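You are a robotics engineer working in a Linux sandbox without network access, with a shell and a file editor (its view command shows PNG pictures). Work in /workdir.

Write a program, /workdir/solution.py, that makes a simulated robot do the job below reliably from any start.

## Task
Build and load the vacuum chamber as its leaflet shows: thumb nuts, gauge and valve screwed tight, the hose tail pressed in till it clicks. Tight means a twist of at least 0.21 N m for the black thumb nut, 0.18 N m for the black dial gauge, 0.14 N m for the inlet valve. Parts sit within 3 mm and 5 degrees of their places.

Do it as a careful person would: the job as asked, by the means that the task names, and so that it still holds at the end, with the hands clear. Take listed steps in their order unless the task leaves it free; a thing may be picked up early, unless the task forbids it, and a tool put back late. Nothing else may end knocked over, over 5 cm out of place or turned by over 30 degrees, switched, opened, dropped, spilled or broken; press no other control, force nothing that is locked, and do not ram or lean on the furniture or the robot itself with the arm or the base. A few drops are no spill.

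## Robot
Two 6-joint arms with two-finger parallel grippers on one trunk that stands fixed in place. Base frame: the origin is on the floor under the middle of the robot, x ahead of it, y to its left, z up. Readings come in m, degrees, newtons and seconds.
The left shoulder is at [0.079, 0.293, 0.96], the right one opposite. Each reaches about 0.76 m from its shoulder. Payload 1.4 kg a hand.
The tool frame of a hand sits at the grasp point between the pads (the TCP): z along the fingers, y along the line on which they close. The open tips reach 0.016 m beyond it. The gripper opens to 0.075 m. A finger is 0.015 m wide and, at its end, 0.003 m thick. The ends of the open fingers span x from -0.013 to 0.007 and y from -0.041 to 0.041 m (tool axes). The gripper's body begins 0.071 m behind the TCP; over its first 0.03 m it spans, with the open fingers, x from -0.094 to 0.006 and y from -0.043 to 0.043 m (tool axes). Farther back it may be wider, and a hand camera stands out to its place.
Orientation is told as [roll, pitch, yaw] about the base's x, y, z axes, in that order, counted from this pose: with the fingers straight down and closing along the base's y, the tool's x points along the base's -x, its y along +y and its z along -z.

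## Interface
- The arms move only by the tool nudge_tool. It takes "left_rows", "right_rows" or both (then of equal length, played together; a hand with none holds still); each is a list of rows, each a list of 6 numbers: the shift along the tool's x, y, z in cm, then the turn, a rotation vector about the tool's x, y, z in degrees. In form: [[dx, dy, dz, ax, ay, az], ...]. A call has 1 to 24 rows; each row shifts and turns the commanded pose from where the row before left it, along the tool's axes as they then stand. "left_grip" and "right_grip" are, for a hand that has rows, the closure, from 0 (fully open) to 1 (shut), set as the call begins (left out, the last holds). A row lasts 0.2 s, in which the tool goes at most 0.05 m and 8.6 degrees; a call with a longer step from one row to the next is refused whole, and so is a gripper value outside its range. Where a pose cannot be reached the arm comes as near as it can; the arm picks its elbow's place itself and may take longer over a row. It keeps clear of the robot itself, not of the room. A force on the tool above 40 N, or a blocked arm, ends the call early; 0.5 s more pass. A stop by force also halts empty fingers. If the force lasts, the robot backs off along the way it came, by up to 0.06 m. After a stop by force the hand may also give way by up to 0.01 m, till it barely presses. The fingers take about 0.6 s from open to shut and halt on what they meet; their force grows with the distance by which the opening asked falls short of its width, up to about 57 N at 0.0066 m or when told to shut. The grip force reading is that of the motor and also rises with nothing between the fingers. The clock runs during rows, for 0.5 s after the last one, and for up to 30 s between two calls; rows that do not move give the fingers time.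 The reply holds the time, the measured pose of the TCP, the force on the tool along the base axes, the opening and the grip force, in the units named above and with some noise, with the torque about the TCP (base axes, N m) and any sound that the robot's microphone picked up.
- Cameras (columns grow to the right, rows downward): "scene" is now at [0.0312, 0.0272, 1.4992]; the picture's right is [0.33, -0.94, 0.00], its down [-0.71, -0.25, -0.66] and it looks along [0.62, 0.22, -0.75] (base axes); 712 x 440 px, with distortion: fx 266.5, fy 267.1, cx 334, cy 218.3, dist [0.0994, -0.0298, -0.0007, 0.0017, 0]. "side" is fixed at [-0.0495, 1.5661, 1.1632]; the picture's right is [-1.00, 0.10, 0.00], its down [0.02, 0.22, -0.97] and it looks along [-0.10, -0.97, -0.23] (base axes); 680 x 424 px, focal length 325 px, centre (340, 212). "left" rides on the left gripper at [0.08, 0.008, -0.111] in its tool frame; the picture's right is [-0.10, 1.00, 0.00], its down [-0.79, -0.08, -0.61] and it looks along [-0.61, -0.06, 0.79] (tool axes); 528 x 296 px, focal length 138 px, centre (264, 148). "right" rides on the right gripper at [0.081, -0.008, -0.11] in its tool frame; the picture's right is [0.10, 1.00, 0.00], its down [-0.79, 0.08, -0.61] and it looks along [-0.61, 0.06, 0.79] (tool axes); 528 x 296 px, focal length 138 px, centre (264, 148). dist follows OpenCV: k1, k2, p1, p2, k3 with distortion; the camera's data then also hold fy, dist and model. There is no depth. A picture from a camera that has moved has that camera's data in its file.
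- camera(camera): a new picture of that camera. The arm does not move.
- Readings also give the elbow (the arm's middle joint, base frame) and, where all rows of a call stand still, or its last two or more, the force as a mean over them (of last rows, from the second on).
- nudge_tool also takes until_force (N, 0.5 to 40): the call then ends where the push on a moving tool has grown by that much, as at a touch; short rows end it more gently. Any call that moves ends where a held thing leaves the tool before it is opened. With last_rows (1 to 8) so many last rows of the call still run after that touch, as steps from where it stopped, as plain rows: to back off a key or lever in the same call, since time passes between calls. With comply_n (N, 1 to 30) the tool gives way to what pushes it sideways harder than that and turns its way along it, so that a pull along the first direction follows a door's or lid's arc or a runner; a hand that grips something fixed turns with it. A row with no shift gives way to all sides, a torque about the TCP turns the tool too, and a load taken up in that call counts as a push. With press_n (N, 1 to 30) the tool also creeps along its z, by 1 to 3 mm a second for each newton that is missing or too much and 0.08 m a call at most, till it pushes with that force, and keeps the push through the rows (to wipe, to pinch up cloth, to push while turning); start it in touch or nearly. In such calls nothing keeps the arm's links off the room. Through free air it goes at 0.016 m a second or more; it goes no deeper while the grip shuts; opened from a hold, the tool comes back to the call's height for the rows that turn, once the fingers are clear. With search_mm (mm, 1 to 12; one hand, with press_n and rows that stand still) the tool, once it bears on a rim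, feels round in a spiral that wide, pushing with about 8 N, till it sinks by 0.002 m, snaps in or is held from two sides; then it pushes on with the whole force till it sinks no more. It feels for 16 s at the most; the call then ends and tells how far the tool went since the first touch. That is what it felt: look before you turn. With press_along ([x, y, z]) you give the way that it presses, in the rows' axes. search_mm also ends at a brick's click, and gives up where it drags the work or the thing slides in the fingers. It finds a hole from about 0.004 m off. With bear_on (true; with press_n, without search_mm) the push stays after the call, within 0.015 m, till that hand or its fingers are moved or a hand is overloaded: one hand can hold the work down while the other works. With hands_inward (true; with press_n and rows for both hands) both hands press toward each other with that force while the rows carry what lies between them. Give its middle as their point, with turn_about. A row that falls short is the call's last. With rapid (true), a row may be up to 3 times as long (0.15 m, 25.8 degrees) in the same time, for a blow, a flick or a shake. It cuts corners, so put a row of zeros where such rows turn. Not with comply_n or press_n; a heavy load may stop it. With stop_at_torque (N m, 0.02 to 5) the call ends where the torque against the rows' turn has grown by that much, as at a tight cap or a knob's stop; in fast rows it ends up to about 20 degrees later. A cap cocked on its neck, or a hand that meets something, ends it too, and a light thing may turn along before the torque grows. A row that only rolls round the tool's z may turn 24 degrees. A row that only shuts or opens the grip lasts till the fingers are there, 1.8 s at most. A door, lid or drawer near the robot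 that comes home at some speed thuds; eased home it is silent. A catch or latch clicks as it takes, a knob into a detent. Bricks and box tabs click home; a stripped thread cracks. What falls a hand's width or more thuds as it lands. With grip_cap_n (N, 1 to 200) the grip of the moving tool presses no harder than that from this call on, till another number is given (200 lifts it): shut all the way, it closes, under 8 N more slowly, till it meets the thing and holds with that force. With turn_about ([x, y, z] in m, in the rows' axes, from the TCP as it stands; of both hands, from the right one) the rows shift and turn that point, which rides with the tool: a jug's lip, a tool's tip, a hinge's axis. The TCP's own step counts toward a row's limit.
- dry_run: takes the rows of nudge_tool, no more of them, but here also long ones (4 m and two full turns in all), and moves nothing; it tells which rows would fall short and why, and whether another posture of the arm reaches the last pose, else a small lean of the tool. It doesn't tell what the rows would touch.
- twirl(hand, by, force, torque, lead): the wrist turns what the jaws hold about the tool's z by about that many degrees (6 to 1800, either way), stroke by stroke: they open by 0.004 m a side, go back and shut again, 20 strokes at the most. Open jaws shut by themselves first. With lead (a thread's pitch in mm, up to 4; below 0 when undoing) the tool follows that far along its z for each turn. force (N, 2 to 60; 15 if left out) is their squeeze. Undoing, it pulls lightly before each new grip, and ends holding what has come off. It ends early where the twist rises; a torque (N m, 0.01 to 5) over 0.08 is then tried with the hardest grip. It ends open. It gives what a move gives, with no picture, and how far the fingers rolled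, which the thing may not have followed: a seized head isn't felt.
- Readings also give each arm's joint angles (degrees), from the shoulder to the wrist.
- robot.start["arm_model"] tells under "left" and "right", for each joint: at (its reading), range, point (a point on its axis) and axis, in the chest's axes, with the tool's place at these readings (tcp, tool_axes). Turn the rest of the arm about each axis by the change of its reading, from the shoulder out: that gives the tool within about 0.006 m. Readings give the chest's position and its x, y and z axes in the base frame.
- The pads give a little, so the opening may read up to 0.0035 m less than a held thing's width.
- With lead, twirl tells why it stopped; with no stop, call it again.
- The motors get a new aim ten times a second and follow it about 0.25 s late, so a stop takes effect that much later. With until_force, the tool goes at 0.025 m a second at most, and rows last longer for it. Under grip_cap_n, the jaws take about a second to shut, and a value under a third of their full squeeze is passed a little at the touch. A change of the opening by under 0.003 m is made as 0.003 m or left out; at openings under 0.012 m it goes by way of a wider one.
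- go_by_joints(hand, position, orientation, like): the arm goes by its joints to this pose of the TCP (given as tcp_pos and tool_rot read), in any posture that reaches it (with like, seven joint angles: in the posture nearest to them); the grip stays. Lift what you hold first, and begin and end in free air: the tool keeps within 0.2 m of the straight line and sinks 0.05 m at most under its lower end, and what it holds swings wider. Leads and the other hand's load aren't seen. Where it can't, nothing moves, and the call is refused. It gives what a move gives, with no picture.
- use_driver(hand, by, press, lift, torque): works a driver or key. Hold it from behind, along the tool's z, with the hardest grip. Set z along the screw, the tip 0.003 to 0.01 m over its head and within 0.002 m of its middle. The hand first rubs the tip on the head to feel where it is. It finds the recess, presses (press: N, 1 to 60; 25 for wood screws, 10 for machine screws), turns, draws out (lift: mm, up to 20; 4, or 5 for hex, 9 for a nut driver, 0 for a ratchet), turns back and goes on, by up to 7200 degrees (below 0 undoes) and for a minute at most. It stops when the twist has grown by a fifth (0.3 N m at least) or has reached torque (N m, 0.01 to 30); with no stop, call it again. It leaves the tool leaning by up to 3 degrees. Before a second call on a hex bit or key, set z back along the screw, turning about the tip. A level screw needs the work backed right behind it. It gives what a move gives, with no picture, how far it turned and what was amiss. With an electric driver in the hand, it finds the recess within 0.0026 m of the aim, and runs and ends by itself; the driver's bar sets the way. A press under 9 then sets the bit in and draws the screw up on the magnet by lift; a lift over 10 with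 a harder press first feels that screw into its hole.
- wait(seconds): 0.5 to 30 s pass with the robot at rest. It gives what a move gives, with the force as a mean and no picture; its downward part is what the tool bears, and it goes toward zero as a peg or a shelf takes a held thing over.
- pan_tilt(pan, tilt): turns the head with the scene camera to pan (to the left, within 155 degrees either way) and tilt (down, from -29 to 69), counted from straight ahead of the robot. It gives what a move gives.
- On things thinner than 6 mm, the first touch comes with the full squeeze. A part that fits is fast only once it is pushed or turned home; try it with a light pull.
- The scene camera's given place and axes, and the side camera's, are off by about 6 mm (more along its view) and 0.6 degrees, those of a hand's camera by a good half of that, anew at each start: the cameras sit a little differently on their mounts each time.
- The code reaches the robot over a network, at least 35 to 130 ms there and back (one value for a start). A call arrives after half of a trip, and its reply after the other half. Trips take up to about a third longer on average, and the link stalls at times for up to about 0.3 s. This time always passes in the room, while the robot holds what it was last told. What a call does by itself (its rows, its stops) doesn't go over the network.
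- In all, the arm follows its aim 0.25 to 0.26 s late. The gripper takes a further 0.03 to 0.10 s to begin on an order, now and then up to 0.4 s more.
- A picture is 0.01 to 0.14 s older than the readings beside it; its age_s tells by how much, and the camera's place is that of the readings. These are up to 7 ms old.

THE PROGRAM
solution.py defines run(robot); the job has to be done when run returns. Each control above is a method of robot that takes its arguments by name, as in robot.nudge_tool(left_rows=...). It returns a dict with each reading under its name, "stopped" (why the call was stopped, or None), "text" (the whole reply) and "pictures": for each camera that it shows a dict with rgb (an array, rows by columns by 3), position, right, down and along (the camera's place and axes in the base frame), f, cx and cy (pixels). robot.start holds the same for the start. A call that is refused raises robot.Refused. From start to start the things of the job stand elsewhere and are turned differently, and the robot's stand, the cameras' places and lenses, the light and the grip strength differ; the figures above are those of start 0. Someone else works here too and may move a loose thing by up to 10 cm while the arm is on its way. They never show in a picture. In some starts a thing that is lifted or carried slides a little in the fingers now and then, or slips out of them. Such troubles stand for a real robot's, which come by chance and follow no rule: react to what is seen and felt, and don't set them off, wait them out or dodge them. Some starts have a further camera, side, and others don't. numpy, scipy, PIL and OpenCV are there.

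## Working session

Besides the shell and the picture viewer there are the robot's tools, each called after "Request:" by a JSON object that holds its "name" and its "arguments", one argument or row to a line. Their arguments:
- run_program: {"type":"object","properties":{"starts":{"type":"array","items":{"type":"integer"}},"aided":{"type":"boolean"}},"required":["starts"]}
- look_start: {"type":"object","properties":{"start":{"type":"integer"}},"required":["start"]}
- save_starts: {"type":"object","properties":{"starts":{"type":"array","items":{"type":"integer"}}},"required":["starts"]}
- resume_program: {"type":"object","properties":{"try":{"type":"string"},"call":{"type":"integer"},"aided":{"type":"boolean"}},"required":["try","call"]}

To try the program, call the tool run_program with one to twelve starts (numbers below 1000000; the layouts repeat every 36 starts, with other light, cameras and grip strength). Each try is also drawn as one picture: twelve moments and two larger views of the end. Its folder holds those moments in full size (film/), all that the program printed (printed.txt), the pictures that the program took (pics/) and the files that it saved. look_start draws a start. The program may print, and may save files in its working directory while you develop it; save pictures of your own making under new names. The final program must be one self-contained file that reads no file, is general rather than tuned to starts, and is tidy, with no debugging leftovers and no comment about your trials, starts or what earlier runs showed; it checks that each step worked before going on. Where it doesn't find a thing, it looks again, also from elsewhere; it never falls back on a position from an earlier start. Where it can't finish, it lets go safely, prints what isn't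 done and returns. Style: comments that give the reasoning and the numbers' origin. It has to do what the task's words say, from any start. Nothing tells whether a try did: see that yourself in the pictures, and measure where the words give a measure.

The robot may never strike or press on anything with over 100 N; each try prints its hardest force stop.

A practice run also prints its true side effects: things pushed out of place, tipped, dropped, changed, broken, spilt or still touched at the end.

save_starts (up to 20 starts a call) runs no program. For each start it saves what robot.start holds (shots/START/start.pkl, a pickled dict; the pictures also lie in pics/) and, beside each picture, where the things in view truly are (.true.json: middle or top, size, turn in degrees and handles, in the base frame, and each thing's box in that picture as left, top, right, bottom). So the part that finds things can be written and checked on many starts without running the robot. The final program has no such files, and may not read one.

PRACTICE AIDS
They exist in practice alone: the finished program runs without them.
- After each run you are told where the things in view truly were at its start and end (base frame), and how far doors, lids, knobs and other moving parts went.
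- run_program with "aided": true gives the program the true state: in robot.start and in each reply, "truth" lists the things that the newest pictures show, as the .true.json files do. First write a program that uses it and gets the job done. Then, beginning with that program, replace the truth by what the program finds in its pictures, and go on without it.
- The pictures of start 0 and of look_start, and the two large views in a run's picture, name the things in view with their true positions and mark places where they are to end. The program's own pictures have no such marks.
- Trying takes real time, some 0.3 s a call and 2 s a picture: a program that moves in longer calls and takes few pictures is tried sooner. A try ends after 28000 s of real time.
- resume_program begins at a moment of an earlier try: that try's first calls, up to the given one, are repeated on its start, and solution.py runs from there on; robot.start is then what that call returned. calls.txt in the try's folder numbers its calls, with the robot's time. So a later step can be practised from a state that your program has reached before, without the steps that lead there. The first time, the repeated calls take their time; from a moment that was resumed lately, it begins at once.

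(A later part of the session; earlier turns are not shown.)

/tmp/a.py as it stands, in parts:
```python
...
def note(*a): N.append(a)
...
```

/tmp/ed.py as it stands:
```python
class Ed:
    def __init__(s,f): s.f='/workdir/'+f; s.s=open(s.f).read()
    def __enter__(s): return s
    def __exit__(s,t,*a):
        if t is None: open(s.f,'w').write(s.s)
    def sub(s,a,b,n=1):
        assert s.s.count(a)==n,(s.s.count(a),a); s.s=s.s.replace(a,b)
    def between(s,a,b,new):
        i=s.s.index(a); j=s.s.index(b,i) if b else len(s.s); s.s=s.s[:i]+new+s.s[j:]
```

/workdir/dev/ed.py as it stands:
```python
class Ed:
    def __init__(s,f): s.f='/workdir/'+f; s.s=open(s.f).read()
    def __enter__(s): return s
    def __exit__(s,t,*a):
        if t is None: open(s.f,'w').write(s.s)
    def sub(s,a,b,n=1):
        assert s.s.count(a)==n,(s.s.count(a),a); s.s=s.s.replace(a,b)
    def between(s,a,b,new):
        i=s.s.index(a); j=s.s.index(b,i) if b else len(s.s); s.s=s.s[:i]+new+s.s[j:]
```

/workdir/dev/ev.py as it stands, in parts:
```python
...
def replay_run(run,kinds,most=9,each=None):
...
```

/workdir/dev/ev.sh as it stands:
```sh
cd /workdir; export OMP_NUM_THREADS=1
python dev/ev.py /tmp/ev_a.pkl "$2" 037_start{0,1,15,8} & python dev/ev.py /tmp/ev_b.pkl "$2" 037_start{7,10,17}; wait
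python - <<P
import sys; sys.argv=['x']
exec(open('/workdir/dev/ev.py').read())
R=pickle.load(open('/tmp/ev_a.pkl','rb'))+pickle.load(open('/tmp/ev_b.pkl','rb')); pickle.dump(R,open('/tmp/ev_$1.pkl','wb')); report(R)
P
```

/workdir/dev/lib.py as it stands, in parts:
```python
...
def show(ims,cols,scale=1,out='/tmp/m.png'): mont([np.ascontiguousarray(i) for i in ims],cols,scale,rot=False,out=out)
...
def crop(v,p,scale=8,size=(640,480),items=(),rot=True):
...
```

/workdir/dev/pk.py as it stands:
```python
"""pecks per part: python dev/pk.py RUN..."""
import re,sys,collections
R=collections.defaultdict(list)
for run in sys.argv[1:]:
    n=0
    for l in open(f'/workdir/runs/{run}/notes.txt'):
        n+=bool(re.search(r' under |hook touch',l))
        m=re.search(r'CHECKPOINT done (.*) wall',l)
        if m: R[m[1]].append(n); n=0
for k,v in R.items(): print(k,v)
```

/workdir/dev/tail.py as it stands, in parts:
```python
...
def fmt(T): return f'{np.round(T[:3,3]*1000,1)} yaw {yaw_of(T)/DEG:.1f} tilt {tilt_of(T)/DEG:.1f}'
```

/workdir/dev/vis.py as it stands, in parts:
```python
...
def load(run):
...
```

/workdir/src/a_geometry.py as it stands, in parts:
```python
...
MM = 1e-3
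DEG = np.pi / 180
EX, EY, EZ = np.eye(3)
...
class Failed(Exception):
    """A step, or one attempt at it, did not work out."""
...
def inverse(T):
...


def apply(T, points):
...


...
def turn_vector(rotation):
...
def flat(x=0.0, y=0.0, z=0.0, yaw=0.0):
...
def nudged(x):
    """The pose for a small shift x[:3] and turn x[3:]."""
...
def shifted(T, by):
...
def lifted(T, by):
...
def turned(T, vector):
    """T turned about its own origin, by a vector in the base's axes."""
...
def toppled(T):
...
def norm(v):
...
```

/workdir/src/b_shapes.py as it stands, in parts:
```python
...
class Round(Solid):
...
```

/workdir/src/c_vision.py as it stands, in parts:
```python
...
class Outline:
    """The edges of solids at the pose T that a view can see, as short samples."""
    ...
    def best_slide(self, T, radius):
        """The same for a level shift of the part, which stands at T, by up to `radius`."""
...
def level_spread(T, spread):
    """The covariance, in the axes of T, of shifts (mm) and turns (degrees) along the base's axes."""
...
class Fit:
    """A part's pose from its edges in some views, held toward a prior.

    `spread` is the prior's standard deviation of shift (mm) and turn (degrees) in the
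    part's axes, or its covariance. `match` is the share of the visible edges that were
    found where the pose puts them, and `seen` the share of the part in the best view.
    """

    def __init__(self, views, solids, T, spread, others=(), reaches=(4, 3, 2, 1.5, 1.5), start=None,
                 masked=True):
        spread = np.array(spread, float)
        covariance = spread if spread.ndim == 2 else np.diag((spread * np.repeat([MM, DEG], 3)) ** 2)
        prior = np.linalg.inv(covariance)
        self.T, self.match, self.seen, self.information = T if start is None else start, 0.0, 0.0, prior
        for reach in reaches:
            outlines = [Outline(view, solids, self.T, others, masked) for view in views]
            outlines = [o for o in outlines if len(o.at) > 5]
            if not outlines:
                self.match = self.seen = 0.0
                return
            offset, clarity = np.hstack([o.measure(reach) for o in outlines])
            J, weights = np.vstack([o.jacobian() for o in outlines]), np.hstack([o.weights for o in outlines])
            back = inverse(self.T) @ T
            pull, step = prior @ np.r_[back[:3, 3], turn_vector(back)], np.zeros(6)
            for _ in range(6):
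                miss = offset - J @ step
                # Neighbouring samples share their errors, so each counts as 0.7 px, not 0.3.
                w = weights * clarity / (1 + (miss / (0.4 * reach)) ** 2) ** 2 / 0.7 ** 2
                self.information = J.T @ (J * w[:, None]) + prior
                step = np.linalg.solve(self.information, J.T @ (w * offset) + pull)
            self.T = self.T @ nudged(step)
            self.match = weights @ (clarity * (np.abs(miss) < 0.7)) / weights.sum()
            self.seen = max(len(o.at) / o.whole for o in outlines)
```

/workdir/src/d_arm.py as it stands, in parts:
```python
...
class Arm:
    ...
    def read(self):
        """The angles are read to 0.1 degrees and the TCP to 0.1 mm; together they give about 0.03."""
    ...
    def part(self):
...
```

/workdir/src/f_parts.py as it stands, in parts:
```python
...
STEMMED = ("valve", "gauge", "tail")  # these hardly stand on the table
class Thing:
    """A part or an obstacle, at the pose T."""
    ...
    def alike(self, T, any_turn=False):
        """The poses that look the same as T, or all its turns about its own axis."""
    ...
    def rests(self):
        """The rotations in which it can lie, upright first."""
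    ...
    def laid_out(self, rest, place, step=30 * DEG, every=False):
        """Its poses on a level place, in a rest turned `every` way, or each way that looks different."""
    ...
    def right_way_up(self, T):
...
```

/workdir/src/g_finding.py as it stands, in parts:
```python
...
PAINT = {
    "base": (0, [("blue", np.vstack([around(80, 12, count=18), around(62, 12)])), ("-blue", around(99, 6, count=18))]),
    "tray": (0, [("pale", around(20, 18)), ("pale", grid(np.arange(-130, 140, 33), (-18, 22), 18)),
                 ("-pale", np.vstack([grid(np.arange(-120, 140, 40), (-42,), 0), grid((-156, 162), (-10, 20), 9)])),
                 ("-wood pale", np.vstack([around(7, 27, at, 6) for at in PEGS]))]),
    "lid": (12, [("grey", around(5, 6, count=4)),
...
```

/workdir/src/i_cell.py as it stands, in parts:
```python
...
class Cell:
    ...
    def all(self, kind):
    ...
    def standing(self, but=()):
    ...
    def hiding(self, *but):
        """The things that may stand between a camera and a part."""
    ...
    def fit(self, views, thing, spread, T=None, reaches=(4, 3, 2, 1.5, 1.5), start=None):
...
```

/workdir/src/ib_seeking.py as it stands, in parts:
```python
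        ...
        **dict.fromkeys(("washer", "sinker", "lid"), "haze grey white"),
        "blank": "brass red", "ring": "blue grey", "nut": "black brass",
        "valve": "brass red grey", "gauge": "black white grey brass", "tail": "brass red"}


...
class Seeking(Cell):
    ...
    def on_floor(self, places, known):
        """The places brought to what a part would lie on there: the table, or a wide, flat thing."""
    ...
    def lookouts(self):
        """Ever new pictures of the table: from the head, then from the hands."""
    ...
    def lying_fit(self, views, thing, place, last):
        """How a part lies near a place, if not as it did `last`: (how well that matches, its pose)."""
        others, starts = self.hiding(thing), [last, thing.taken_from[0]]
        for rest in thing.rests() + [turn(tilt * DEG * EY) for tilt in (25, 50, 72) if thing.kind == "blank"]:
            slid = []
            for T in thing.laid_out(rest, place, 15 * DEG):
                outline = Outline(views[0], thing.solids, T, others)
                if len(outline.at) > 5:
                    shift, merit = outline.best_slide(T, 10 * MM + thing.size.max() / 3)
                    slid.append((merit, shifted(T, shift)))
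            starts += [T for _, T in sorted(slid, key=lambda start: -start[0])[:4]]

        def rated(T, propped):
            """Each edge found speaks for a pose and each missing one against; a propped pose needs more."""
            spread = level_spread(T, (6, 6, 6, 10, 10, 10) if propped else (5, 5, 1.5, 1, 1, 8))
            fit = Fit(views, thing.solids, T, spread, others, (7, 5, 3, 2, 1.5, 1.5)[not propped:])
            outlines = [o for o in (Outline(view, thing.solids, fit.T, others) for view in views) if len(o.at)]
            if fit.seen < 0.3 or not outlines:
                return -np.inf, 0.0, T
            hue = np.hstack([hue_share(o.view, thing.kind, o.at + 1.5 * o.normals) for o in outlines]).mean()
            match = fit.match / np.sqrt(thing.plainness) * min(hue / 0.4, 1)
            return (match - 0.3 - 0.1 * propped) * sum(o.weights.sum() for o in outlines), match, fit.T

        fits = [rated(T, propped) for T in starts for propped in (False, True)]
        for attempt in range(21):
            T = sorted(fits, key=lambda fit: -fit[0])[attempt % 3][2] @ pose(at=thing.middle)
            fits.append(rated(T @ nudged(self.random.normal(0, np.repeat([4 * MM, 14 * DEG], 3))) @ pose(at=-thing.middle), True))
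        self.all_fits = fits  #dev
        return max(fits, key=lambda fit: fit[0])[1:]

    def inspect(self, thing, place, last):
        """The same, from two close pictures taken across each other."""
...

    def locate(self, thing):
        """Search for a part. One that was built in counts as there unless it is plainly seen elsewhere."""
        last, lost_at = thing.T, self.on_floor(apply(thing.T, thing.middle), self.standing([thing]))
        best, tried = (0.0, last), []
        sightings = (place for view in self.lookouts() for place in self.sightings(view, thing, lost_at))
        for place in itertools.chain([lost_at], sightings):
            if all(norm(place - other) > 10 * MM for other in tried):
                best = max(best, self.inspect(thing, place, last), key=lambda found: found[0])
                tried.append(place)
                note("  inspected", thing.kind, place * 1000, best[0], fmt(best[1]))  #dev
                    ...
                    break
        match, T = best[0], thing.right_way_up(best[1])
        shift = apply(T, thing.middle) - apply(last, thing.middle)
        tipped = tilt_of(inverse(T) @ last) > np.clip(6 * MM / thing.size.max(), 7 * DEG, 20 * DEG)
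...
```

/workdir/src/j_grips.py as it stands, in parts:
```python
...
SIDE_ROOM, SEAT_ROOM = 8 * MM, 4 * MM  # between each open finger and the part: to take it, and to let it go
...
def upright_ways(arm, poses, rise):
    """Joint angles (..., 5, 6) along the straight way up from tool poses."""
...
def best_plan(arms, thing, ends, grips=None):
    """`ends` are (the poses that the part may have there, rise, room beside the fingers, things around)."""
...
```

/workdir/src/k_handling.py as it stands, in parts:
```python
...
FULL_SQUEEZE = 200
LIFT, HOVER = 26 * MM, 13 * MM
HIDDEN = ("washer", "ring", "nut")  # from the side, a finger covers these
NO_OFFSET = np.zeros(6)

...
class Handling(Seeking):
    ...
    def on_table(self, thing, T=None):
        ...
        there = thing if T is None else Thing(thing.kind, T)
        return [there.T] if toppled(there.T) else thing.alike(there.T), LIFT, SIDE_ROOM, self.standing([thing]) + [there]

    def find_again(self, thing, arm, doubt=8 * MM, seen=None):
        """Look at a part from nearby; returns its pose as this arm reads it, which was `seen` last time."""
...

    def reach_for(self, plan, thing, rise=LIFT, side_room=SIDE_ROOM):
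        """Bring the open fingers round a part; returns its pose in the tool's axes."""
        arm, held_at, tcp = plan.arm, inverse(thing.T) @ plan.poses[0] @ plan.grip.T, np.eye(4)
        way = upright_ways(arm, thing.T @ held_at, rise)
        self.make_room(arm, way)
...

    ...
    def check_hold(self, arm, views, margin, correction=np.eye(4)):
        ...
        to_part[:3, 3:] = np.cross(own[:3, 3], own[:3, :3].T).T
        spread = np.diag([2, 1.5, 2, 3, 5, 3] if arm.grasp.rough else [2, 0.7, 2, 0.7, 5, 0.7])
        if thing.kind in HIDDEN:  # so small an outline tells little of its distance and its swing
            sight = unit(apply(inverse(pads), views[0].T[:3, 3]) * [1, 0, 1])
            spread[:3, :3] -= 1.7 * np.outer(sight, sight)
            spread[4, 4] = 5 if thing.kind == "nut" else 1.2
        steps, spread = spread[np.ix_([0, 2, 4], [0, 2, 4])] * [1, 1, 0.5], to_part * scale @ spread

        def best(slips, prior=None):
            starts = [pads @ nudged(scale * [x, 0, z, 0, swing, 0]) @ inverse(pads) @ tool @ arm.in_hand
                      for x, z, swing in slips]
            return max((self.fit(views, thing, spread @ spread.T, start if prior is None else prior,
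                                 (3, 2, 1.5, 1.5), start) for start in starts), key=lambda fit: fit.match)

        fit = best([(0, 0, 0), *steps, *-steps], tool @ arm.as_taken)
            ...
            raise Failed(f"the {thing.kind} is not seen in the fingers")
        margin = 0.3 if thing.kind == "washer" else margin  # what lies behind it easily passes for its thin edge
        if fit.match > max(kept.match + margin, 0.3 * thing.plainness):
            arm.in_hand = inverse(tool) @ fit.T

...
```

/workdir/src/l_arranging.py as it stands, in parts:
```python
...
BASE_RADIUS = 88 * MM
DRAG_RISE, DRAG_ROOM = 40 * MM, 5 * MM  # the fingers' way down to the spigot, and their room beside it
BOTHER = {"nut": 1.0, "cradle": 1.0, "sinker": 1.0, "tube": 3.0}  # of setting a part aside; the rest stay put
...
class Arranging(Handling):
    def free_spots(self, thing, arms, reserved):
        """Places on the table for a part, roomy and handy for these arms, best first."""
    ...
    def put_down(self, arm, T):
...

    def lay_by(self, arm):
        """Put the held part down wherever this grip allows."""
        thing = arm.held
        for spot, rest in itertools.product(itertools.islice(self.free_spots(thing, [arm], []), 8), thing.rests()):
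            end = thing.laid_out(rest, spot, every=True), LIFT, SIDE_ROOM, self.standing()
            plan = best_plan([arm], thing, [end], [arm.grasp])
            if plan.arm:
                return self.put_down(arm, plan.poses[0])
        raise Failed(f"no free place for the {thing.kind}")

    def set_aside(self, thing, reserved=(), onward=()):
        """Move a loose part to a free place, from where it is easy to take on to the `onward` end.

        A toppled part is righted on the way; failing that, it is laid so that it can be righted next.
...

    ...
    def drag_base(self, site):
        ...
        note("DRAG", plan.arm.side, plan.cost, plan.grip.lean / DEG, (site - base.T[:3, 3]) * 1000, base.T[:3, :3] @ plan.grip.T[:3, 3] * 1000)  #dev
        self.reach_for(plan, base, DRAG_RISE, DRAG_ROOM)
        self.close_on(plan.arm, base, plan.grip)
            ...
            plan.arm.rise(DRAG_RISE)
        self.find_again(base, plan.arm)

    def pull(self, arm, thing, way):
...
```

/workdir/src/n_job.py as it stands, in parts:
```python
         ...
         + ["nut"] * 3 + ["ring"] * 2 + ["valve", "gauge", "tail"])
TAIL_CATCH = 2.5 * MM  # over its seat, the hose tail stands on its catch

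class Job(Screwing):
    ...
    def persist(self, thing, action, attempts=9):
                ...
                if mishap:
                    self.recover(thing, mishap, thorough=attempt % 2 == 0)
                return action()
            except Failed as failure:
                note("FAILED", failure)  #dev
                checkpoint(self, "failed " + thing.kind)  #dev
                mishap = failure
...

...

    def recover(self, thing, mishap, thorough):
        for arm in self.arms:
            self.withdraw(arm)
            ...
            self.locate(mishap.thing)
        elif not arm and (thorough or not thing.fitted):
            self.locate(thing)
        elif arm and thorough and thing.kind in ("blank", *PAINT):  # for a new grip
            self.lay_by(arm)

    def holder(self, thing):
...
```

```bash
cd /workdir && cat > /tmp/e.py <<'E'
exec(open('dev/ed.py').read())
with Ed('src/ib_seeking.py') as e:
    e.sub('''        "blank": "brass red", "ring": "blue grey", "nut": "black brass",
''','''        "blank": "brass red", "ring": "blue grey", "nut": "black brass",
        "base": "blue grey white", "tube": "haze grey wood",
''')
    e.sub("""slid, key=lambda start: -start[0])[:4]]
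""","""slid, key=lambda start: -start[0])[:4]]
        if thing.kind == "tray":  # its outline is the same either way round
            starts = [T for T in starts if T[:3, 0] @ last[:3, 0] > 0]
""")
    e.between("    def locate(self","        shift = apply",'''    def best_find(self, thing):
        """The same for the best of the places where a part may have got to."""
        last, lost_at = thing.T, self.on_floor(apply(thing.T, thing.middle), self.standing([thing]))
        best, tried, known, (width, _, height) = (0.0, last), [], self.things, thing.size / MM
        # Meanwhile the hands keep clear of its seat, and of all round where a tall thing may stand.
        self.things = known + [Thing("unknown", last, thing.body)] * (thing.fitted or thing.on_tray)
        self.things += [Thing("unknown", flat(*lost_at), [Round(width / 2 + 100, (0, height))])] * int(height > 100)
        sightings = (place for view in self.lookouts() for place in self.sightings(view, thing, lost_at))
        try:
            for place in itertools.chain([lost_at], sightings):
                if all(norm(place - other) > 10 * MM for other in tried):
                    best = max(best, self.inspect(thing, place, last), key=lambda found: found[0])
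                    tried.append(place)
                    note("  inspected", thing.kind, place * 1000, best[0], fmt(best[1]))  #dev
                    if best[0] > 0.75 - 0.03 * len(tried) or len(tried) > 9:
                        break
        finally:
            self.things = known
        return best[0], thing.right_way_up(best[1])

    def locate(self, thing):
        """Search for a part. One that was built in counts as there unless it is plainly seen elsewhere."""
        last, (match, T) = thing.T, self.best_find(thing)
''')
with Ed('src/k_handling.py') as e:
    e.sub('''        return [there.T] if toppled(there.T) else thing.alike(there.T), LIFT, SIDE_ROOM, self.standing([thing]) + [there]
''','''        poses = [there.T] if toppled(there.T) else thing.alike(there.T)
        return poses, APPROACH.get(thing.kind, LIFT), SIDE_ROOM, self.standing([thing]) + [there]
''')
    e.sub("def reach_for(self, plan, thing, rise=LIFT, side_room=SIDE_ROOM):","def reach_for(self, plan, thing, side_room=SIDE_ROOM):")
    e.sub("way = upright_ways(arm, thing.T @ held_at, rise)","way = upright_ways(arm, thing.T @ held_at, APPROACH.get(thing.kind, LIFT))")
    e.sub('''LIFT, HOVER = 26 * MM, 13 * MM
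''','''LIFT, HOVER = 26 * MM, 13 * MM
APPROACH = {"base": 40 * MM, "tube": 42 * MM}  # the fingers' way down, where it is longer than LIFT
''')
with Ed('src/l_arranging.py') as e:
    e.sub("DRAG_RISE, DRAG_ROOM = 40 * MM, 5 * MM  # the fingers' way down to the spigot, and their room beside it","DRAG_ROOM = 5 * MM  # between the open fingers and the base's spigot")
    e.sub("self.reach_for(plan, base, DRAG_RISE, DRAG_ROOM)","self.reach_for(plan, base, DRAG_ROOM)")
    e.sub("DRAG_RISE",'APPROACH["base"]',2)
    e.sub("        self.find_again(base, plan.arm)\n","        self.find_again(base, plan.arm, 15 * MM)\n")
    e.between("    def lay_by","    def set_aside",'''    def lay_by(self, arm):
        """Put the held part down wherever this grip allows."""
        thing, fall = arm.held, 0 if arm.grasp.rough else max(MM - arm.grasp.tip, 0)  # the fingertips may reach under it
        for spot, rest in itertools.product(itertools.islice(self.free_spots(thing, [arm], []), 8), thing.rests()):
            end = thing.laid_out(rest, spot + fall * EZ, every=True), LIFT, SIDE_ROOM, self.standing()
            plan = best_plan([arm], thing, [end], [arm.grasp])
            if plan.arm:
                self.put_down(arm, plan.poses[0])
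                thing.T = lifted(thing.T, -fall)
                return
        raise Failed(f"no free place for the {thing.kind}")

''')
with Ed('src/n_job.py') as e:
    e.sub("self.recover(thing, mishap, thorough=attempt % 2 == 0)","self.recover(thing, mishap, attempt)")
    e.sub("""            except Failed as failure:
                note("FAILED", failure)  #dev
""","""            except TROUBLES as failure:
                note("FAILED", failure if isinstance(failure, Failed) else "BUG " + traceback.format_exc())  #dev
""")
    e.sub("""    def recover(self, thing, mishap, thorough):
""","""    def recover(self, thing, mishap, attempt):
""")
    e.sub("elif not arm and (thorough or not thing.fitted):","elif not arm and (attempt % 2 == 0 or not thing.fitted):")
    e.sub("""        elif arm and thorough and thing.kind in ("blank", *PAINT):  # for a new grip
            self.lay_by(arm)
""","""        elif arm and thing.kind not in STEMMED and attempt % (4 if thing.size[2] < 4 * MM else 2) == 0:
            self.lay_by(arm)  # for a new grip; a thin part is hard to take up again
""")
    e.sub("""            except Failed as failure:
                print(""","""            except TROUBLES as failure:
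                print(""")
    e.sub("""    except Failed as failure:
        print(f"Stopped""","""    except TROUBLES as failure:
        print(f"Stopped""")
    e.sub("""TAIL_CATCH = 2.5""","""TROUBLES = Failed, ValueError, IndexError  # the last two: a reckoning that has no answer, as for an empty picture
TAIL_CATCH = 2.5""")
E
python /tmp/e.py; grep -n "base.*0.28\|FAILED" runs/037_start10/notes.txt | head -5;  grep -n -B12 "FAILED" runs/037_start10/notes.txt | head -14 | cut -c1-170; grep -n "def lifted" -A3 src/a_geometry.py
```

```text
36:  94   sight base [-2.55  0.11  0.79] -0.45 0.28 0.67
37:  94 FAILED the base is not where it was
289: 419 FAILED the left arm was stopped: stopped in row 12 (left hand): the held thing left the tool; the commanded pose is now the measured one
586: 751 FAILED the washer does not go into its seat
689: 851 FAILED the washer does not go into its seat
25-  78     pull [-12.8   -2.26  -0.01   0.     0.     0.  ] [-4.43 -8.52  2.84] 0.56 4.10
26-  79     pull [-13.91  -4.39  -0.01   0.     0.     0.05] [-0.96 -5.75  2.68] 0.86 3.70
27-  80     pull [-14.15  -5.83  -0.01   0.     0.     0.12] [-0.21 -3.29  2.07] 1.07 3.40
28-  81     pull [-14.2   -6.65  -0.01   0.     0.     0.22] [-0.54 -1.24  0.86] 1.34 3.10
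29-  82     pull [-14.34  -6.97  -0.01   0.     0.     0.33] [-0.36  1.16  0.82] 0.93 3.10
30-  83     pull [-14.43  -6.68  -0.01   0.     0.     0.42] [-1.16  1.5   0.12] 0.69 3.10
31-  84     pull [-14.72  -6.3   -0.01   0.     0.     0.48] [-2.97  1.93  0.3 ] 0.47 3.10
32-  85     pull [-15.46  -5.82  -0.01   0.     0.     0.52] [-3.43  1.5  -0.07] 0.37 3.10
33-  86     pull [-16.32  -5.44  -0.01   0.     0.     0.55] [-1.61  0.65 -0.72] 0.31 3.10
34-  87     pull [-16.72  -5.28  -0.01   0.     0.     0.58] [-1.27  0.07 -0.89] 0.30 3.10
35-  88     pull [-17.04  -5.26  -0.01   0.     0.     0.6 ] [ 0.75 -0.47 -1.14] -0.03 3.10
36-  94   sight base [-2.55  0.11  0.79] -0.45 0.28 0.67
37:  94 FAILED the base is not where it was
--
66:def lifted(T, by):
67-    return shifted(T, by * EZ)
68-
69-
```

```bash
cd /workdir && cat > /tmp/e.py <<'E'
exec(open('dev/ed.py').read())
with Ed('src/i_cell.py') as e:
    e.between("        starts, outline = [T], Outline(view","    def set_pose",'''        spread, fits = level_spread(T, (5, 5, rise, 0.4, 0.4, yaw)), []
        for start in (turned(T, way * yaw * DEG * EZ) for way in (0, 1, -1)):
            if all(fit.match < 0.6 * thing.plainness for fit in fits):
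                outline = Outline(view, thing.solids, start, self.hiding(thing))
                slides = [outline.best_slide(start, doubt)[0], 0 * EX] if len(outline.at) > 5 else [0 * EX]
                fits += [self.fit([view], thing, spread, shifted(start, by), (3, 3, 2, 1.5, 1.5)) for by in slides]
        return max(fits, key=lambda fit: fit.match)

''')
E
python /tmp/e.py; python dev/pk.py 037_start{0,1,7,10,15,17} 2>&1 | cut -c1-330 | head -40
```

```text
black gasket [0, 0, 0, 0, 0, 0]
cradle [3, 1, 1, 2, 1, 1]
blank [9, 7, 1, 1, 1, 1, 2, 9, 2, 1, 3, 4, 1, 4, 1, 4, 1, 3]
sinker [1, 1, 1, 1, 1, 1]
tube [7, 4, 2, 2, 1]
red gasket [1, 1, 3, 1, 1]
lid [1, 1, 2, 1, 2]
washer [1, 1, 1, 1]
nut [1, 1, 1, 1]
ring [0, 0, 0, 0, 0, 0, 0, 0]
valve [5, 1, 2, 2]
gauge [1, 8, 2]
tail [1, 1, 1]
```

```bash
cd /workdir && cat > /tmp/a.py <<'E'
import sys; a=sys.argv[1:]; sys.argv=['x']
exec(open('/workdir/dev/ev.py').read())
np.set_printoptions(precision=1)
R=pickle.load(open(f'/tmp/ev_{a[0]}.pkl','rb'))
for key,G in itertools.groupby([r for r in R if r['kind']==a[1] and 'err' in r and r['k']>0],lambda r:(r['run'],r['seq'])):
    G=list(G); E=[];F=[];Tg=[];D=[]
    for r in G:
        line=r['tool'][:3,1]; A=flat(0,0,0,np.arctan2(-line[0],line[1]))[:3,:3]; th=Thing(a[1],np.eye(4))
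        P0=r['P']@inverse(r['in_hand'])@r['as_taken']
        E.append(r['err']@A); F.append((r['err']+(apply(P0,th.middle)-apply(r['P'],th.middle))*1000)@A); Tg.append(r.get('terr',np.zeros(3))@A); D.append(turn_vector(r['P']@inverse(P0))@A/DEG)
    print(key[0][9:].ljust(2),len(G),'est',np.mean(E,0),np.std(E,0),'taken',np.mean(F,0),'target',np.mean(Tg,0),'rot',np.mean(D,0),'yaw',round(np.mean([r['yaw'] for r in G]),1),'tilt',round(np.mean([r['tilt'] for r in G]),1),round(np.mean([r['ttilt'] for r in G]),1))
E
ls /tmp/ev_old.pkl || bash dev/ev.sh old all; python /tmp/a.py old blank; python /tmp/a.py old tube
```

```text
/tmp/ev_old.pkl
0  8 est [ 0.  -0.3  0.8] [0.2 0.2 0.7] taken [-2.2 -0.1  0.5] target [ 0.2 -0.   0.5] rot [-0.2  0.6 -0. ] yaw -0.1 tilt 1.0 1.2
0  8 est [ 0.9 -0.1 -0.5] [0.5 0.3 0.7] taken [-1.9 -0.5  0.1] target [0.3 0.2 0.2] rot [ 0.4  0.7 -1.1] yaw 1.2 tilt 2.0 1.9
0  2 est [ 0.4 -0.2  0.3] [0.1 0.1 0.2] taken [-1.8 -0.2  0. ] target [0.7 0.5 0.4] rot [-0.4  0.8 -0.2] yaw -1.0 tilt 1.5 1.5
1  2 est [ 0.5 -0.5  1.3] [0.  0.2 0.3] taken [-1.5  0.2 -0. ] target [-0.1 -0.   0.2] rot [-0.7  0.5 -0.2] yaw -0.8 tilt 1.8 2.0
1  2 est [ 1.4 -0.3  0.4] [0.1 0.2 0.5] taken [-0.7 -0.3  1.2] target [-0.2  0.1  0.1] rot [-0.2  0.7 -0.3] yaw -0.2 tilt 1.5 1.5
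1  2 est [ 0.8 -0.5  0.8] [0.  0.1 0.3] taken [-0.  -0.6 -0.1] target [ 0.8 -0.9  0.1] rot [ 0.4  0.3 -0.8] yaw 1.6 tilt 1.3 1.5
15 2 est [-0.  -0.5  1.9] [0.2 0.  0.3] taken [ 1.1 -0.4  0.8] target [ 0.4 -0.1  0.5] rot [-0.   0.2 -0.2] yaw 1.2 tilt 0.6 0.5
15 5 est [ 1.7 -0.1 -0.4] [0.6 0.3 0.7] taken [-1.4 -0.1  0.1] target [ 0.7 -0.1  0.3] rot [0.1 0.6 0.1] yaw 0.1 tilt 1.9 1.8
15 2 est [1.  0.  0.3] [0.1 0.3 0.7] taken [-1.1  0.2  0.4] target [ 1.6  0.1 -0.1] rot [-0.   0.2 -0.7] yaw 0.3 tilt 1.2 1.0
7  4 est [-0.3 -0.2  1.3] [0.5 0.2 0.5] taken [ 0.3 -0.3  0.7] target [-0.2 -0.2  0.7] rot [-0.3 -0.1  1.3] yaw -0.8 tilt 1.2 0.8
7  8 est [ 1.4 -0.3  1. ] [0.2 0.4 0.4] taken [-1.9 -0.2  0.9] target [0.1 0.3 0.5] rot [-0.1  0.5  0.3] yaw 0.5 tilt 1.5 1.5
7  3 est [-0.2 -0.6  0.7] [0.2 0.3 0.2] taken [-2.1 -0.8  0.6] target [ 0.8 -0.9  0.1] rot [ 0.1  0.7 -0.1] yaw -0.0 tilt 0.9 1.0
10 2 est [ 0.1  0.6 -0.2] [0.1 0.4 0.2] taken [-2.8  0.5  1.5] target [0.1 0.6 0.2] rot [-0.   0.8 -0.1] yaw 0.3 tilt 1.7 2.0
10 4 est [ 0.4  0.5 -1.4] [0.3 0.3 1.7] taken [-2.1  0.1  1.6] target [-0.3  0.5  0.2] rot [0.2 0.2 0.1] yaw -0.1 tilt 1.9 2.0
10 6 est [-0.3  0.6  0.9] [0.4 0.5 0.7] taken [-2.8  0.5  1.8] target [ 0.3  0.1 -0. ] rot [0.2 0.2 0.1] yaw -4.3 tilt 1.5 1.5
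17 6 est [-0.3 -0.3  0.6] [0.3 0.2 0.9] taken [-1.7 -0.3  0.4] target [0.  0.  0.2] rot [-0.2  0.7 -0.5] yaw 0.6 tilt 1.0 0.8
17 2 est [ 0.9 -0.  -0.9] [0.3 0.4 0.9] taken [-2.  -0.4 -0. ] target [0.3 0.3 0. ] rot [0.3 0.3 0.6] yaw 0.6 tilt 1.0 1.5
17 4 est [ 0.4 -0.1  0.5] [0.2 0.2 0.8] taken [-2.1  0.1  0.8] target [ 0.3  0.4 -0.1] rot [ 0.2  0.  -1.3] yaw 0.5 tilt 1.1 1.2
0  8 est [3.2 0.1 0.5] [1.1 0.4 0.4] taken [-0.2 -0.3  0.5] target [0. 0. 0.] rot [-0.3 -0.6  0.3] yaw 0.0 tilt 1.0 0.8
1  8 est [ 3.1  0.  -0.4] [1.2 0.4 0.7] taken [ 0.2 -0.8  1.9] target [0. 0. 0.] rot [ 0.9 -1.5  0.1] yaw 0.0 tilt 1.9 0.9
7  5 est [2.6 0.4 1.3] [1.8 0.6 0.5] taken [ 0.8 -0.3  0.3] target [0. 0. 0.] rot [-0.1  0.4  0.2] yaw 0.0 tilt 1.1 1.0
10 4 est [0.3 2.5 2.4] [0.2 0.8 0.9] taken [ 1.1  1.1 -0.7] target [0. 0. 0.] rot [-0.9 -0.2 -0.1] yaw 0.0 tilt 1.8 1.2
17 3 est [ 2.2 -0.7 -0.6] [1.5 0.4 0.5] taken [ 0.4 -1.6  0.8] target [0. 0. 0.] rot [0.8 0.2 0.2] yaw 0.0 tilt 1.0 1.3
```

```bash
cd /workdir && cp /tmp/a.py dev/evd.py; cat > dev/evs.py <<'E'
"""summary by kind, in the pads' axes"""
import sys; a=sys.argv[1:]; sys.argv=['x']
exec(open('/workdir/dev/ev.py').read())
np.set_printoptions(precision=1,floatmode='fixed')
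R=pickle.load(open(f'/tmp/ev_{a[0]}.pkl','rb'))
for kind in dict.fromkeys(r['kind'] for r in R):
    th=Thing(kind,np.eye(4)); S=[]
    for key,G in itertools.groupby([r for r in R if r['kind']==kind and r['k']>0],lambda r:(r['run'],r['seq'])):
        X=[]
        if kind=='washer' and key[0].endswith('10'): continue
        for r in G:
            line=r['tool'][:3,1]; A=flat(0,0,0,np.arctan2(-line[0],line[1]))[:3,:3]
            P0=r['P']@inverse(r['in_hand'])@r['as_taken']; d=(apply(r['P'],th.middle)-apply(P0,th.middle))*1000@A; e=r.get('err',np.full(3,np.nan))@A
            X.append(np.r_[e,e-d,d,turn_vector(r['P']@inverse(P0))@A/DEG])
        S.append(np.nanmean(X,0))
    m,s=np.nanmean(S,0),np.nanstd(S,0)
    print(f'{kind[:7]:7s} {len(S):2d}',*(['est',m[:3],s[:3],'taken',m[3:6],s[3:6]] if m[0]==m[0] else ['est-taken',m[6:9],s[6:9]]),'rot',m[9:],s[9:])
E
python -W ignore dev/evs.py old; python - <<'E'
import pickle
L=pickle.load(open('/workdir/runs/037_start1/log.pkl','rb'))
for l in (L[2],[l for l in L if l['name']=='camera'][-1]):
    print([(t['name'][-8:],t['foot_top_z'],t['size']) for t in l['reply']['truth'] if any(k in t['name'] for k in('maple','washer','ring','tube','nut'))])
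E
```

```text
black g  7 est [0.1 0.1 0.2] [0.4 0.7 0.3] taken [-0.1  0.1  1.4] [1.7 0.5 1.7] rot [0.4 0.4 0.0] [0.4 0.7 0.2]
cradle   7 est [0.2 0.2 0.1] [0.4 0.4 0.4] taken [-0.3  0.1  0.3] [0.7 0.4 0.4] rot [0.3 0.2 0.0] [0.3 0.4 0.2]
blank   18 est [ 0.5 -0.1  0.4] [0.6 0.4 0.8] taken [-1.5 -0.1  0.6] [1.0 0.3 0.6] rot [-0.0  0.4 -0.2] [0.3 0.3 0.6]
sinker   6 est [0.7 0.8 0.2] [0.5 0.3 0.7] taken [0.8 0.5 0.3] [1.4 0.2 1.4] rot [-0.1  0.9  0.1] [0.4 1.1 0.3]
tube     5 est [2.3 0.5 0.6] [1.1 1.1 1.1] taken [ 0.5 -0.4  0.6] [0.5 0.9 0.8] rot [ 0.1 -0.4  0.1] [0.7 0.6 0.1]
red gas  5 est [ 0.2 -0.0  0.8] [0.6 0.6 0.7] taken [ 0.8 -0.2  0.6] [1.0 0.4 0.4] rot [-0.2  0.1 -0.1] [0.3 0.2 0.1]
lid      5 est [0.4 0.1 0.7] [0.4 0.3 1.1] taken [ 0.4 -0.0  0.4] [0.3 0.4 0.7] rot [ 0.4  0.6 -0.2] [0.3 0.9 0.2]
washer   4 est [1.4 0.6 0.6] [0.8 0.5 0.6] taken [1.5 0.6 0.7] [0.8 0.5 0.5] rot [-0.0  0.0 -0.0] [0.0 0.0 0.0]
nut      4 est [-0.8  0.9  0.8] [1.2 0.2 0.3] taken [-0.8  0.9  0.8] [1.2 0.2 0.3] rot [-0.0 -0.2 -0.0] [0.0 0.3 0.0]
ring     8 est [ 1.2 -0.1  0.3] [0.9 0.8 0.4] taken [ 1.4 -0.1  0.7] [0.7 0.8 0.7] rot [-0.0  0.1  0.0] [0.0 0.2 0.0]
valve    4 est-taken [0.6 0.1 0.2] [1.4 0.1 1.0] rot [ 0.1  0.0 -0.4] [0.1 0.9 0.4]
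gauge    4 est-taken [-0.0  0.3 -1.2] [0.4 0.2 0.5] rot [-0.4 -1.7 -0.4] [0.1 0.9 0.4]
tail     3 est-taken [ 3.0  0.2 -1.8] [2.6 0.3 1.3] rot [0.1 2.0 0.0] [0.2 2.9 0.0]
[('ber tube', [0.74, 0.85], [0.108, 0.108, 0.11]), ('en blank', [0.745, 0.825], [0.02, 0.02, 0.08]), ('en blank', [0.745, 0.825], [0.02, 0.02, 0.08]), ('en blank', [0.745, 0.825], [0.02, 0.02, 0.08]), ('l washer', [0.766, 0.768], [0.022, 0.022, 0.002]), ('l washer', [0.766, 0.768], [0.022, 0.022, 0.002]), ('l washer', [0.766, 0.768], [0.022, 0.022, 0.002]), ('ing ring', [0.766, 0.769], [0.02, 0.02, 0.003]), ('ing ring', [0.766, 0.769], [0.02, 0.02, 0.003]), ('humb nut', [0.74, 0.755], [0.03, 0.03, 0.015])]
[('ber tube', [0.757, 0.867], [0.108, 0.108, 0.11]), ('en blank', [0.757, 0.837], [0.02, 0.02, 0.08]), ('en blank', [0.757, 0.837], [0.02, 0.02, 0.08]), ('en blank', [0.757, 0.837], [0.02, 0.02, 0.08]), ('l washer', [0.877, 0.879], [0.022, 0.022, 0.002]), ('l washer', [0.766, 0.768], [0.022, 0.022, 0.002]), ('l washer', [0.766, 0.768], [0.022, 0.022, 0.002]), ('ing ring', [0.885, 0.888], [0.02, 0.02, 0.003]), ('ing ring', [0.885, 0.888], [0.02, 0.02, 0.003]), ('humb nut', [0.74, 0.755], [0.03, 0.03, 0.015])]
```

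```bash
cd /workdir && cat > /tmp/a.py <<'E'
import sys; sys.argv=['x']
exec(open('/workdir/dev/ev.py').read())
ims=[]
def each(r,c,arm,seat,V):
    if r['k']==2:
        P0=r['P']@inverse(r['in_hand'])@r['as_taken']; print([n for n in r['notes'] if 'held' in n[0]])
        for v in V: ims.append(crop(v,apply(P0,[0,0,.045]),4,(620,500),[(arm.held.solids,P0)]))
for s in (0,1): replay_run(f'037_start{s}',['tube'],3,each)
show(ims,2)
E
rm -f /tmp/m.png; python /tmp/a.py; sed -n '/class Glass/,/^class /p' src/b_shapes.py
```

```text
[('    held', array([ 1.67,  0.35, -0.93]), array([-0.59, -1.11,  0.17]), np.float64(0.3139742103301069), np.float64(0.1729571704699824), np.float64(0.86), 5.7)]
[('    held', array([ 0.76,  0.25, -0.45]), array([ 0.4 , -1.09,  0.08]), np.float64(0.3183026388351441), np.float64(0.2542667414052012), np.float64(0.8685714285714285), 4.5)]
class Glass(Round):
    """A clear tube. Each wall that the eye looks through adds to its tint: those steps are its edges."""

    def edges(self, eye):
        a = 2 * np.pi * spaced(1, 1 / 120)
        out = np.column_stack([np.cos(a), np.sin(a), 0 * a])
        near = out @ eye > self.radius
        for z, upward in ((self.high, 1), (self.low, -1)):
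            radius = np.where(near == (upward * (eye[2] - z) > 0), self.hole, self.radius)
            yield np.column_stack([radius[:, None] * out + z * EZ, np.cross(EZ, out), 0 * out - upward * EZ, 1 + 0 * a])
        yield from super().edges(eye)


class Prism(Solid):
```

View /tmp/m.png

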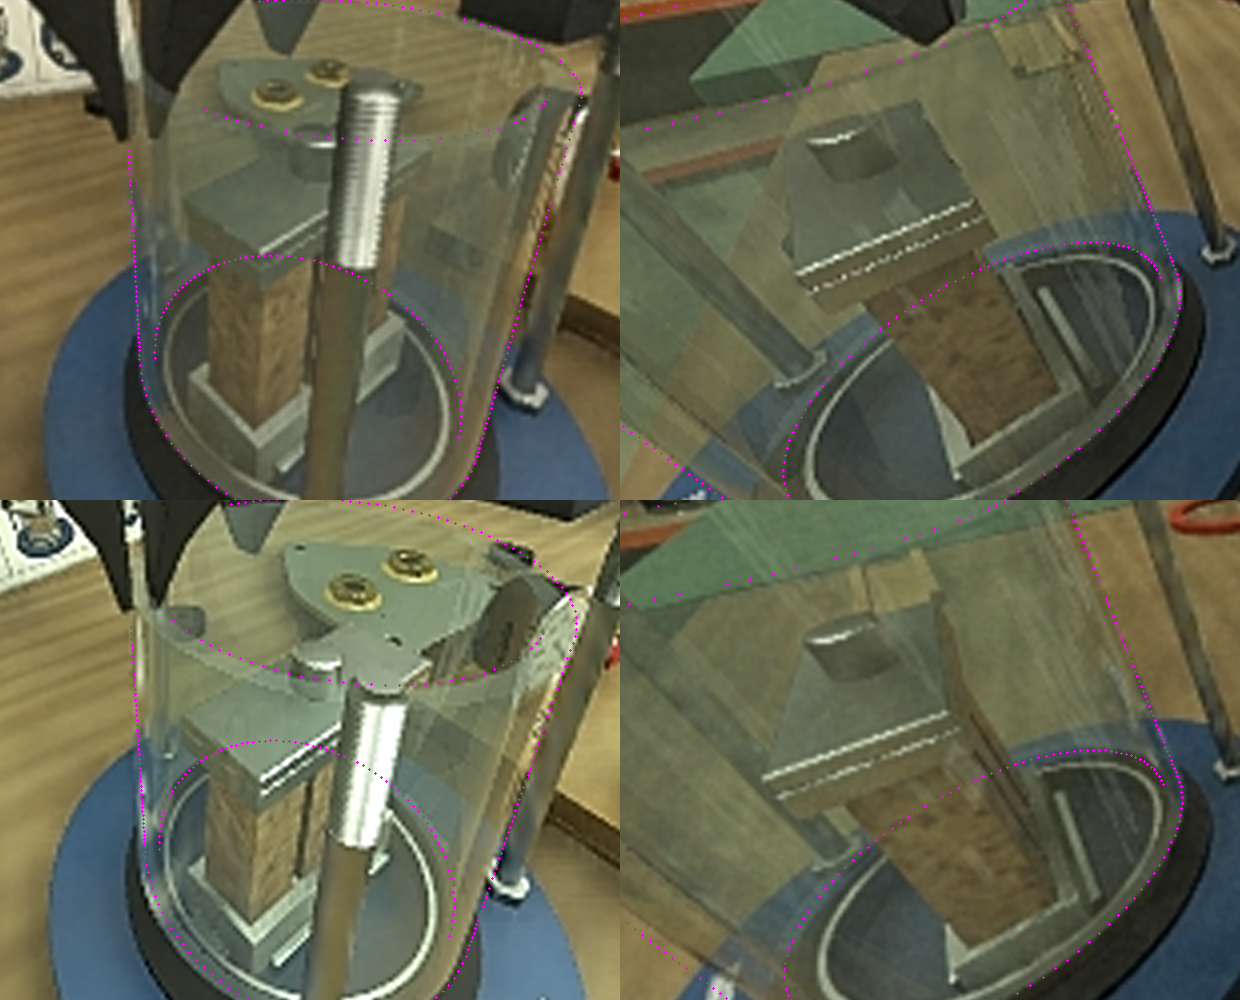

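```bash
cd /workdir && cat > /tmp/e.py <<'E'
exec(open('dev/ed.py').read())
with Ed('src/k_handling.py') as e:
    e.sub('''        margin = 0.3 if thing.kind == "washer" else margin  # what lies behind it easily passes for its thin edge
''','''        margin = {"washer": 0.3, "tube": 0.2}.get(thing.kind, margin)  # what lies behind easily passes for their edges
''')
    e.sub("else [2, 0.7, 2, 0.7, 5, 0.7])","else [2, 0.5, 2, 0.5, 1.5, 0.7])")
    e.sub('''            spread[4, 4] = 5 if thing.kind == "nut" else 1.2
''','')
    e.sub("tells little of its distance and its swing","tells little of its distance")
    e.sub("spread[np.ix_([0, 2, 4], [0, 2, 4])] * [1, 1, 0.5], to_part","spread[np.ix_([0, 2, 4], [0, 2, 4])], to_part")
    e.sub('''        def best(slips, prior=None):
            starts = [pads @ nudged(scale * [x, 0, z, 0, swing, 0]) @ inverse(pads) @ tool @ arm.in_hand
                      for x, z, swing in slips]
            return max((self.fit(views, thing, spread @ spread.T, start if prior is None else prior,
                                 (3, 2, 1.5, 1.5), start) for start in starts), key=lambda fit: fit.match)
''','''        def best(slips, prior=None):
            starts = [pads @ nudged(scale * [x, 0, z, 0, swing, 0]) @ inverse(pads) @ tool @ arm.in_hand
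                      for x, z, swing in slips]
            return max((self.fit(views, thing, spread @ spread.T, start if prior is None else prior,
                                 (3, 2, 1.5, 1.5), start) for start in starts), key=lambda fit: fit.odds)
''')
with Ed('src/c_vision.py') as e:
    e.sub("self.T, self.match, self.seen, self.information = T if start is None else start, 0.0, 0.0, prior","self.T, self.information = T if start is None else start, prior")
    e.sub("                self.match = self.seen = 0.0\n","                self.match = self.seen = self.odds = 0.0\n")
    e.sub("""            self.seen = max(""","""            self.odds = weights @ (clarity * np.exp(-(miss / 0.6) ** 2)) - 0.5 * (step - home) @ prior @ (step - home)
            self.seen = max(""")
    e.sub("            pull, step = prior @ np.r_[back[:3, 3], turn_vector(back)], np.zeros(6)","            home, step = np.r_[back[:3, 3], turn_vector(back)], np.zeros(6)")
    e.sub("J.T @ (w * offset) + pull)","J.T @ (w * offset) + prior @ home)")
    e.sub('''and `seen` the share of the part in the best view.
''','''and `seen` the share of the part in the best view.
    `odds` weighs the edges found against the way from the prior, to choose between fits.
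''')
E
python /tmp/e.py; bash dev/ev.sh v1 all;  python -W ignore dev/evs.py v1
```

```text
black gasket n= 15 cpu 0.55 jump 0.54 xy med 0.78 p90 1.18 max 2.1 | z 0.2+-0.4 | yaw 0.0 tilt 0.5
cradle       n= 17 cpu 0.60 jump 0.73 xy med 0.74 p90 1.04 max 1.5 | z 0.0+-0.4 | yaw 0.5 tilt 0.3
blank        n= 72 cpu 0.57 jump 0.78 xy med 0.75 p90 1.60 max 2.7 | z 0.3+-0.9 | yaw 1.4 tilt 0.4
sinker       n= 12 cpu 0.55 jump 0.46 xy med 1.09 p90 1.80 max 1.9 | z -0.0+-0.7 | yaw 0.4 tilt 0.7
tube         n= 28 cpu 1.55 jump 0.14 xy med 1.09 p90 3.34 max 4.2 | z 0.3+-0.6 | yaw 0.0 tilt 0.6
red gasket   n= 13 cpu 0.59 jump 0.66 xy med 1.06 p90 2.06 max 2.7 | z 0.9+-0.8 | yaw 0.0 tilt 0.5
lid          n= 15 cpu 1.15 jump 1.07 xy med 0.50 p90 1.36 max 1.6 | z 0.8+-1.3 | yaw 0.5 tilt 0.4
washer       n= 16 cpu 0.33 jump 0.00 xy med 5.50 p90 8.80 max 9.0 | z -0.3+-1.1 | yaw 0.0 tilt 1.1
nut          n=  8 cpu 0.36 jump 0.00 xy med 1.16 p90 2.60 max 3.0 | z 0.8+-0.4 | yaw 0.0 tilt 0.7
ring         n= 10 cpu 0.34 jump 0.00 xy med 1.27 p90 2.34 max 2.6 | z 0.3+-0.4 | yaw 0.0 tilt 0.7
valve        n= 13 cpu 0.81 jump 0.56
gauge        n= 18 cpu 0.73 jump 1.12
tail         n= 12 cpu 0.68 jump 1.23
black g  7 est [0.1 0.1 0.2] [0.4 0.7 0.3] taken [-0.1  0.1  1.4] [1.7 0.5 1.7] rot [0.4 0.4 0.0] [0.4 0.7 0.2]
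cradle   7 est [0.2 0.2 0.0] [0.4 0.4 0.3] taken [-0.3  0.1  0.3] [0.7 0.4 0.4] rot [0.2 0.2 0.0] [0.2 0.4 0.2]
blank   18 est [ 0.5 -0.1  0.5] [0.6 0.4 0.7] taken [-1.5 -0.1  0.6] [1.0 0.3 0.6] rot [-0.0  0.4 -0.2] [0.2 0.3 0.6]
sinker   6 est [ 0.6  0.8 -0.0] [0.7 0.3 0.6] taken [0.8 0.5 0.3] [1.4 0.2 1.4] rot [0.1 0.3 0.2] [0.1 0.5 0.2]
tube     5 est [ 1.4 -0.1  0.3] [1.2 0.7 0.2] taken [ 0.5 -0.4  0.6] [0.5 0.9 0.8] rot [ 0.1 -0.1  0.1] [0.7 0.5 0.1]
red gas  5 est [ 0.3 -0.1  0.8] [0.5 0.5 0.7] taken [ 0.8 -0.2  0.6] [1.0 0.4 0.4] rot [-0.2  0.1 -0.1] [0.3 0.2 0.1]
lid      5 est [0.4 0.1 0.7] [0.4 0.3 1.1] taken [0.4 0.0 0.4] [0.3 0.4 0.7] rot [ 0.4  0.6 -0.2] [0.3 0.8 0.2]
washer   4 est [1.4 0.6 0.6] [0.8 0.5 0.6] taken [1.5 0.6 0.7] [0.8 0.5 0.5] rot [-0.0  0.0 -0.0] [0.0 0.1 0.0]
nut      4 est [-0.8  0.9  0.8] [1.2 0.2 0.3] taken [-0.8  0.9  0.8] [1.2 0.2 0.3] rot [-0.0 -0.1 -0.0] [0.0 0.2 0.0]
ring     8 est [ 1.2 -0.1  0.3] [0.9 0.8 0.4] taken [ 1.4 -0.1  0.7] [0.7 0.8 0.7] rot [-0.0  0.2  0.0] [0.0 0.3 0.0]
valve    4 est-taken [0.5 0.1 0.3] [1.3 0.1 1.0] rot [ 0.0  0.1 -0.4] [0.1 0.4 0.4]
gauge    4 est-taken [-0.2  0.2 -0.9] [0.7 0.2 0.7] rot [-0.2 -0.9 -0.4] [0.1 1.0 0.5]
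tail     3 est-taken [ 3.3  0.2 -1.9] [2.4 0.2 1.3] rot [0.1 0.5 0.0] [0.1 0.7 0.0]
```

```bash
cd /workdir && sed -i 's/margin = {"washer": 0.3, "tube": 0.2}.get(thing.kind, margin)  # what lies behind easily/margin = 0.3 if thing.kind in ("washer", "tube") else margin  # what lies behind easily/' src/k_handling.py && grep -h "sight tail\|opening\|at grasp\|FAILED\|held" runs/037_start{1,7,17}/notes.txt | grep -A4 "sight tail" | cut -c1-110 | head -40; cat > /tmp/a.py <<'E'
import sys; sys.argv=['x']
exec(open('/workdir/dev/ev.py').read())
ims=[]
def each(r,c,arm,seat,V):
    if r['k']==2:
        for v in V: ims.append(crop(v,apply(r['P'],[0,0,.005]),7,(400,460),[(arm.held.solids,r['P'])]))
for s in (1,7,17): replay_run(f'037_start{s}',['tail'],3,each)
show(ims[::2]+ims[1::2],3)
E
rm -f /tmp/m.png; python /tmp/a.py
```

```text
 691   sight tail [-0.02  2.39  0.01] -0.00 0.71 0.67
 693   sight tail [-0.05  0.08  0.01] 0.00 0.75 0.67
 695   at grasp [-0.    1.21 -1.59] [0.09 0.01 0.12]
 696   opening 9.00 54.3
 699     held [-0.3   0.27  0.4 ] [ 0.1  -3.68 -0.01] 0.77 0.65 0.43 9.00
 702     held [ 0.49 -0.08 -0.35] [-0.1   2.19  0.04] 0.75 0.74 0.47 9.00
--
 920   sight tail [-0.96  0.89  0.01] 0.00 0.80 0.66
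 922   sight tail [-0.21  0.34  0.01] -0.00 0.80 0.64
 924   at grasp [-1.42  0.3  -1.72] [-0.1   0.7   0.06]
 925   opening 14.00 58.4
 925 FAILED the fingers closed to 14.0 mm on the tail
 951   sight tail [ 0.22 -0.31  0.01] 0.00 0.88 0.66
 953   sight tail [-0.23  0.37  0.01] 0.00 0.75 0.64
 955   at grasp [ 0.24  0.09 -0.41] [-0.    0.24 -0.02]
 956   opening 14.00 58.3
 956 FAILED the fingers closed to 14.0 mm on the tail
 984   sight tail [-0.85 -1.57 -0.99] -4.34 0.77 0.71
 986   sight tail [ 1.83 -0.84 -2.38] -4.03 0.93 0.67
 989   at grasp [-0.98  0.24 -3.05] [ 0.48 -1.14  5.12]
 990   opening 8.60 58.0
 993     held [ 0.68  0.99 -0.18] [ 0.38 -5.56  0.05] 0.93 0.27 0.46 8.60
 997     held [-0.34 -0.2   0.26] [-0.21  2.5  -0.02] 0.80 0.76 0.43 8.60
--
 768   sight tail [-1.03  1.24 -0.  ] 0.00 0.71 0.68
 770   sight tail [ 0.12  0.63 -0.  ] 0.00 0.67 0.67
 772   at grasp [ 1.14 -0.6   0.99] [ 0.1  -0.79 -0.02]
 773   opening 8.60 53.0
 775     held [-0.6  -0.05  0.26] [-0.05  2.94  0.  ] 0.86 0.69 0.50 8.60
 780     held [-0.04 -0.1  -0.03] [0.04 1.78 0.  ] 0.74 0.66 0.50 8.60
```

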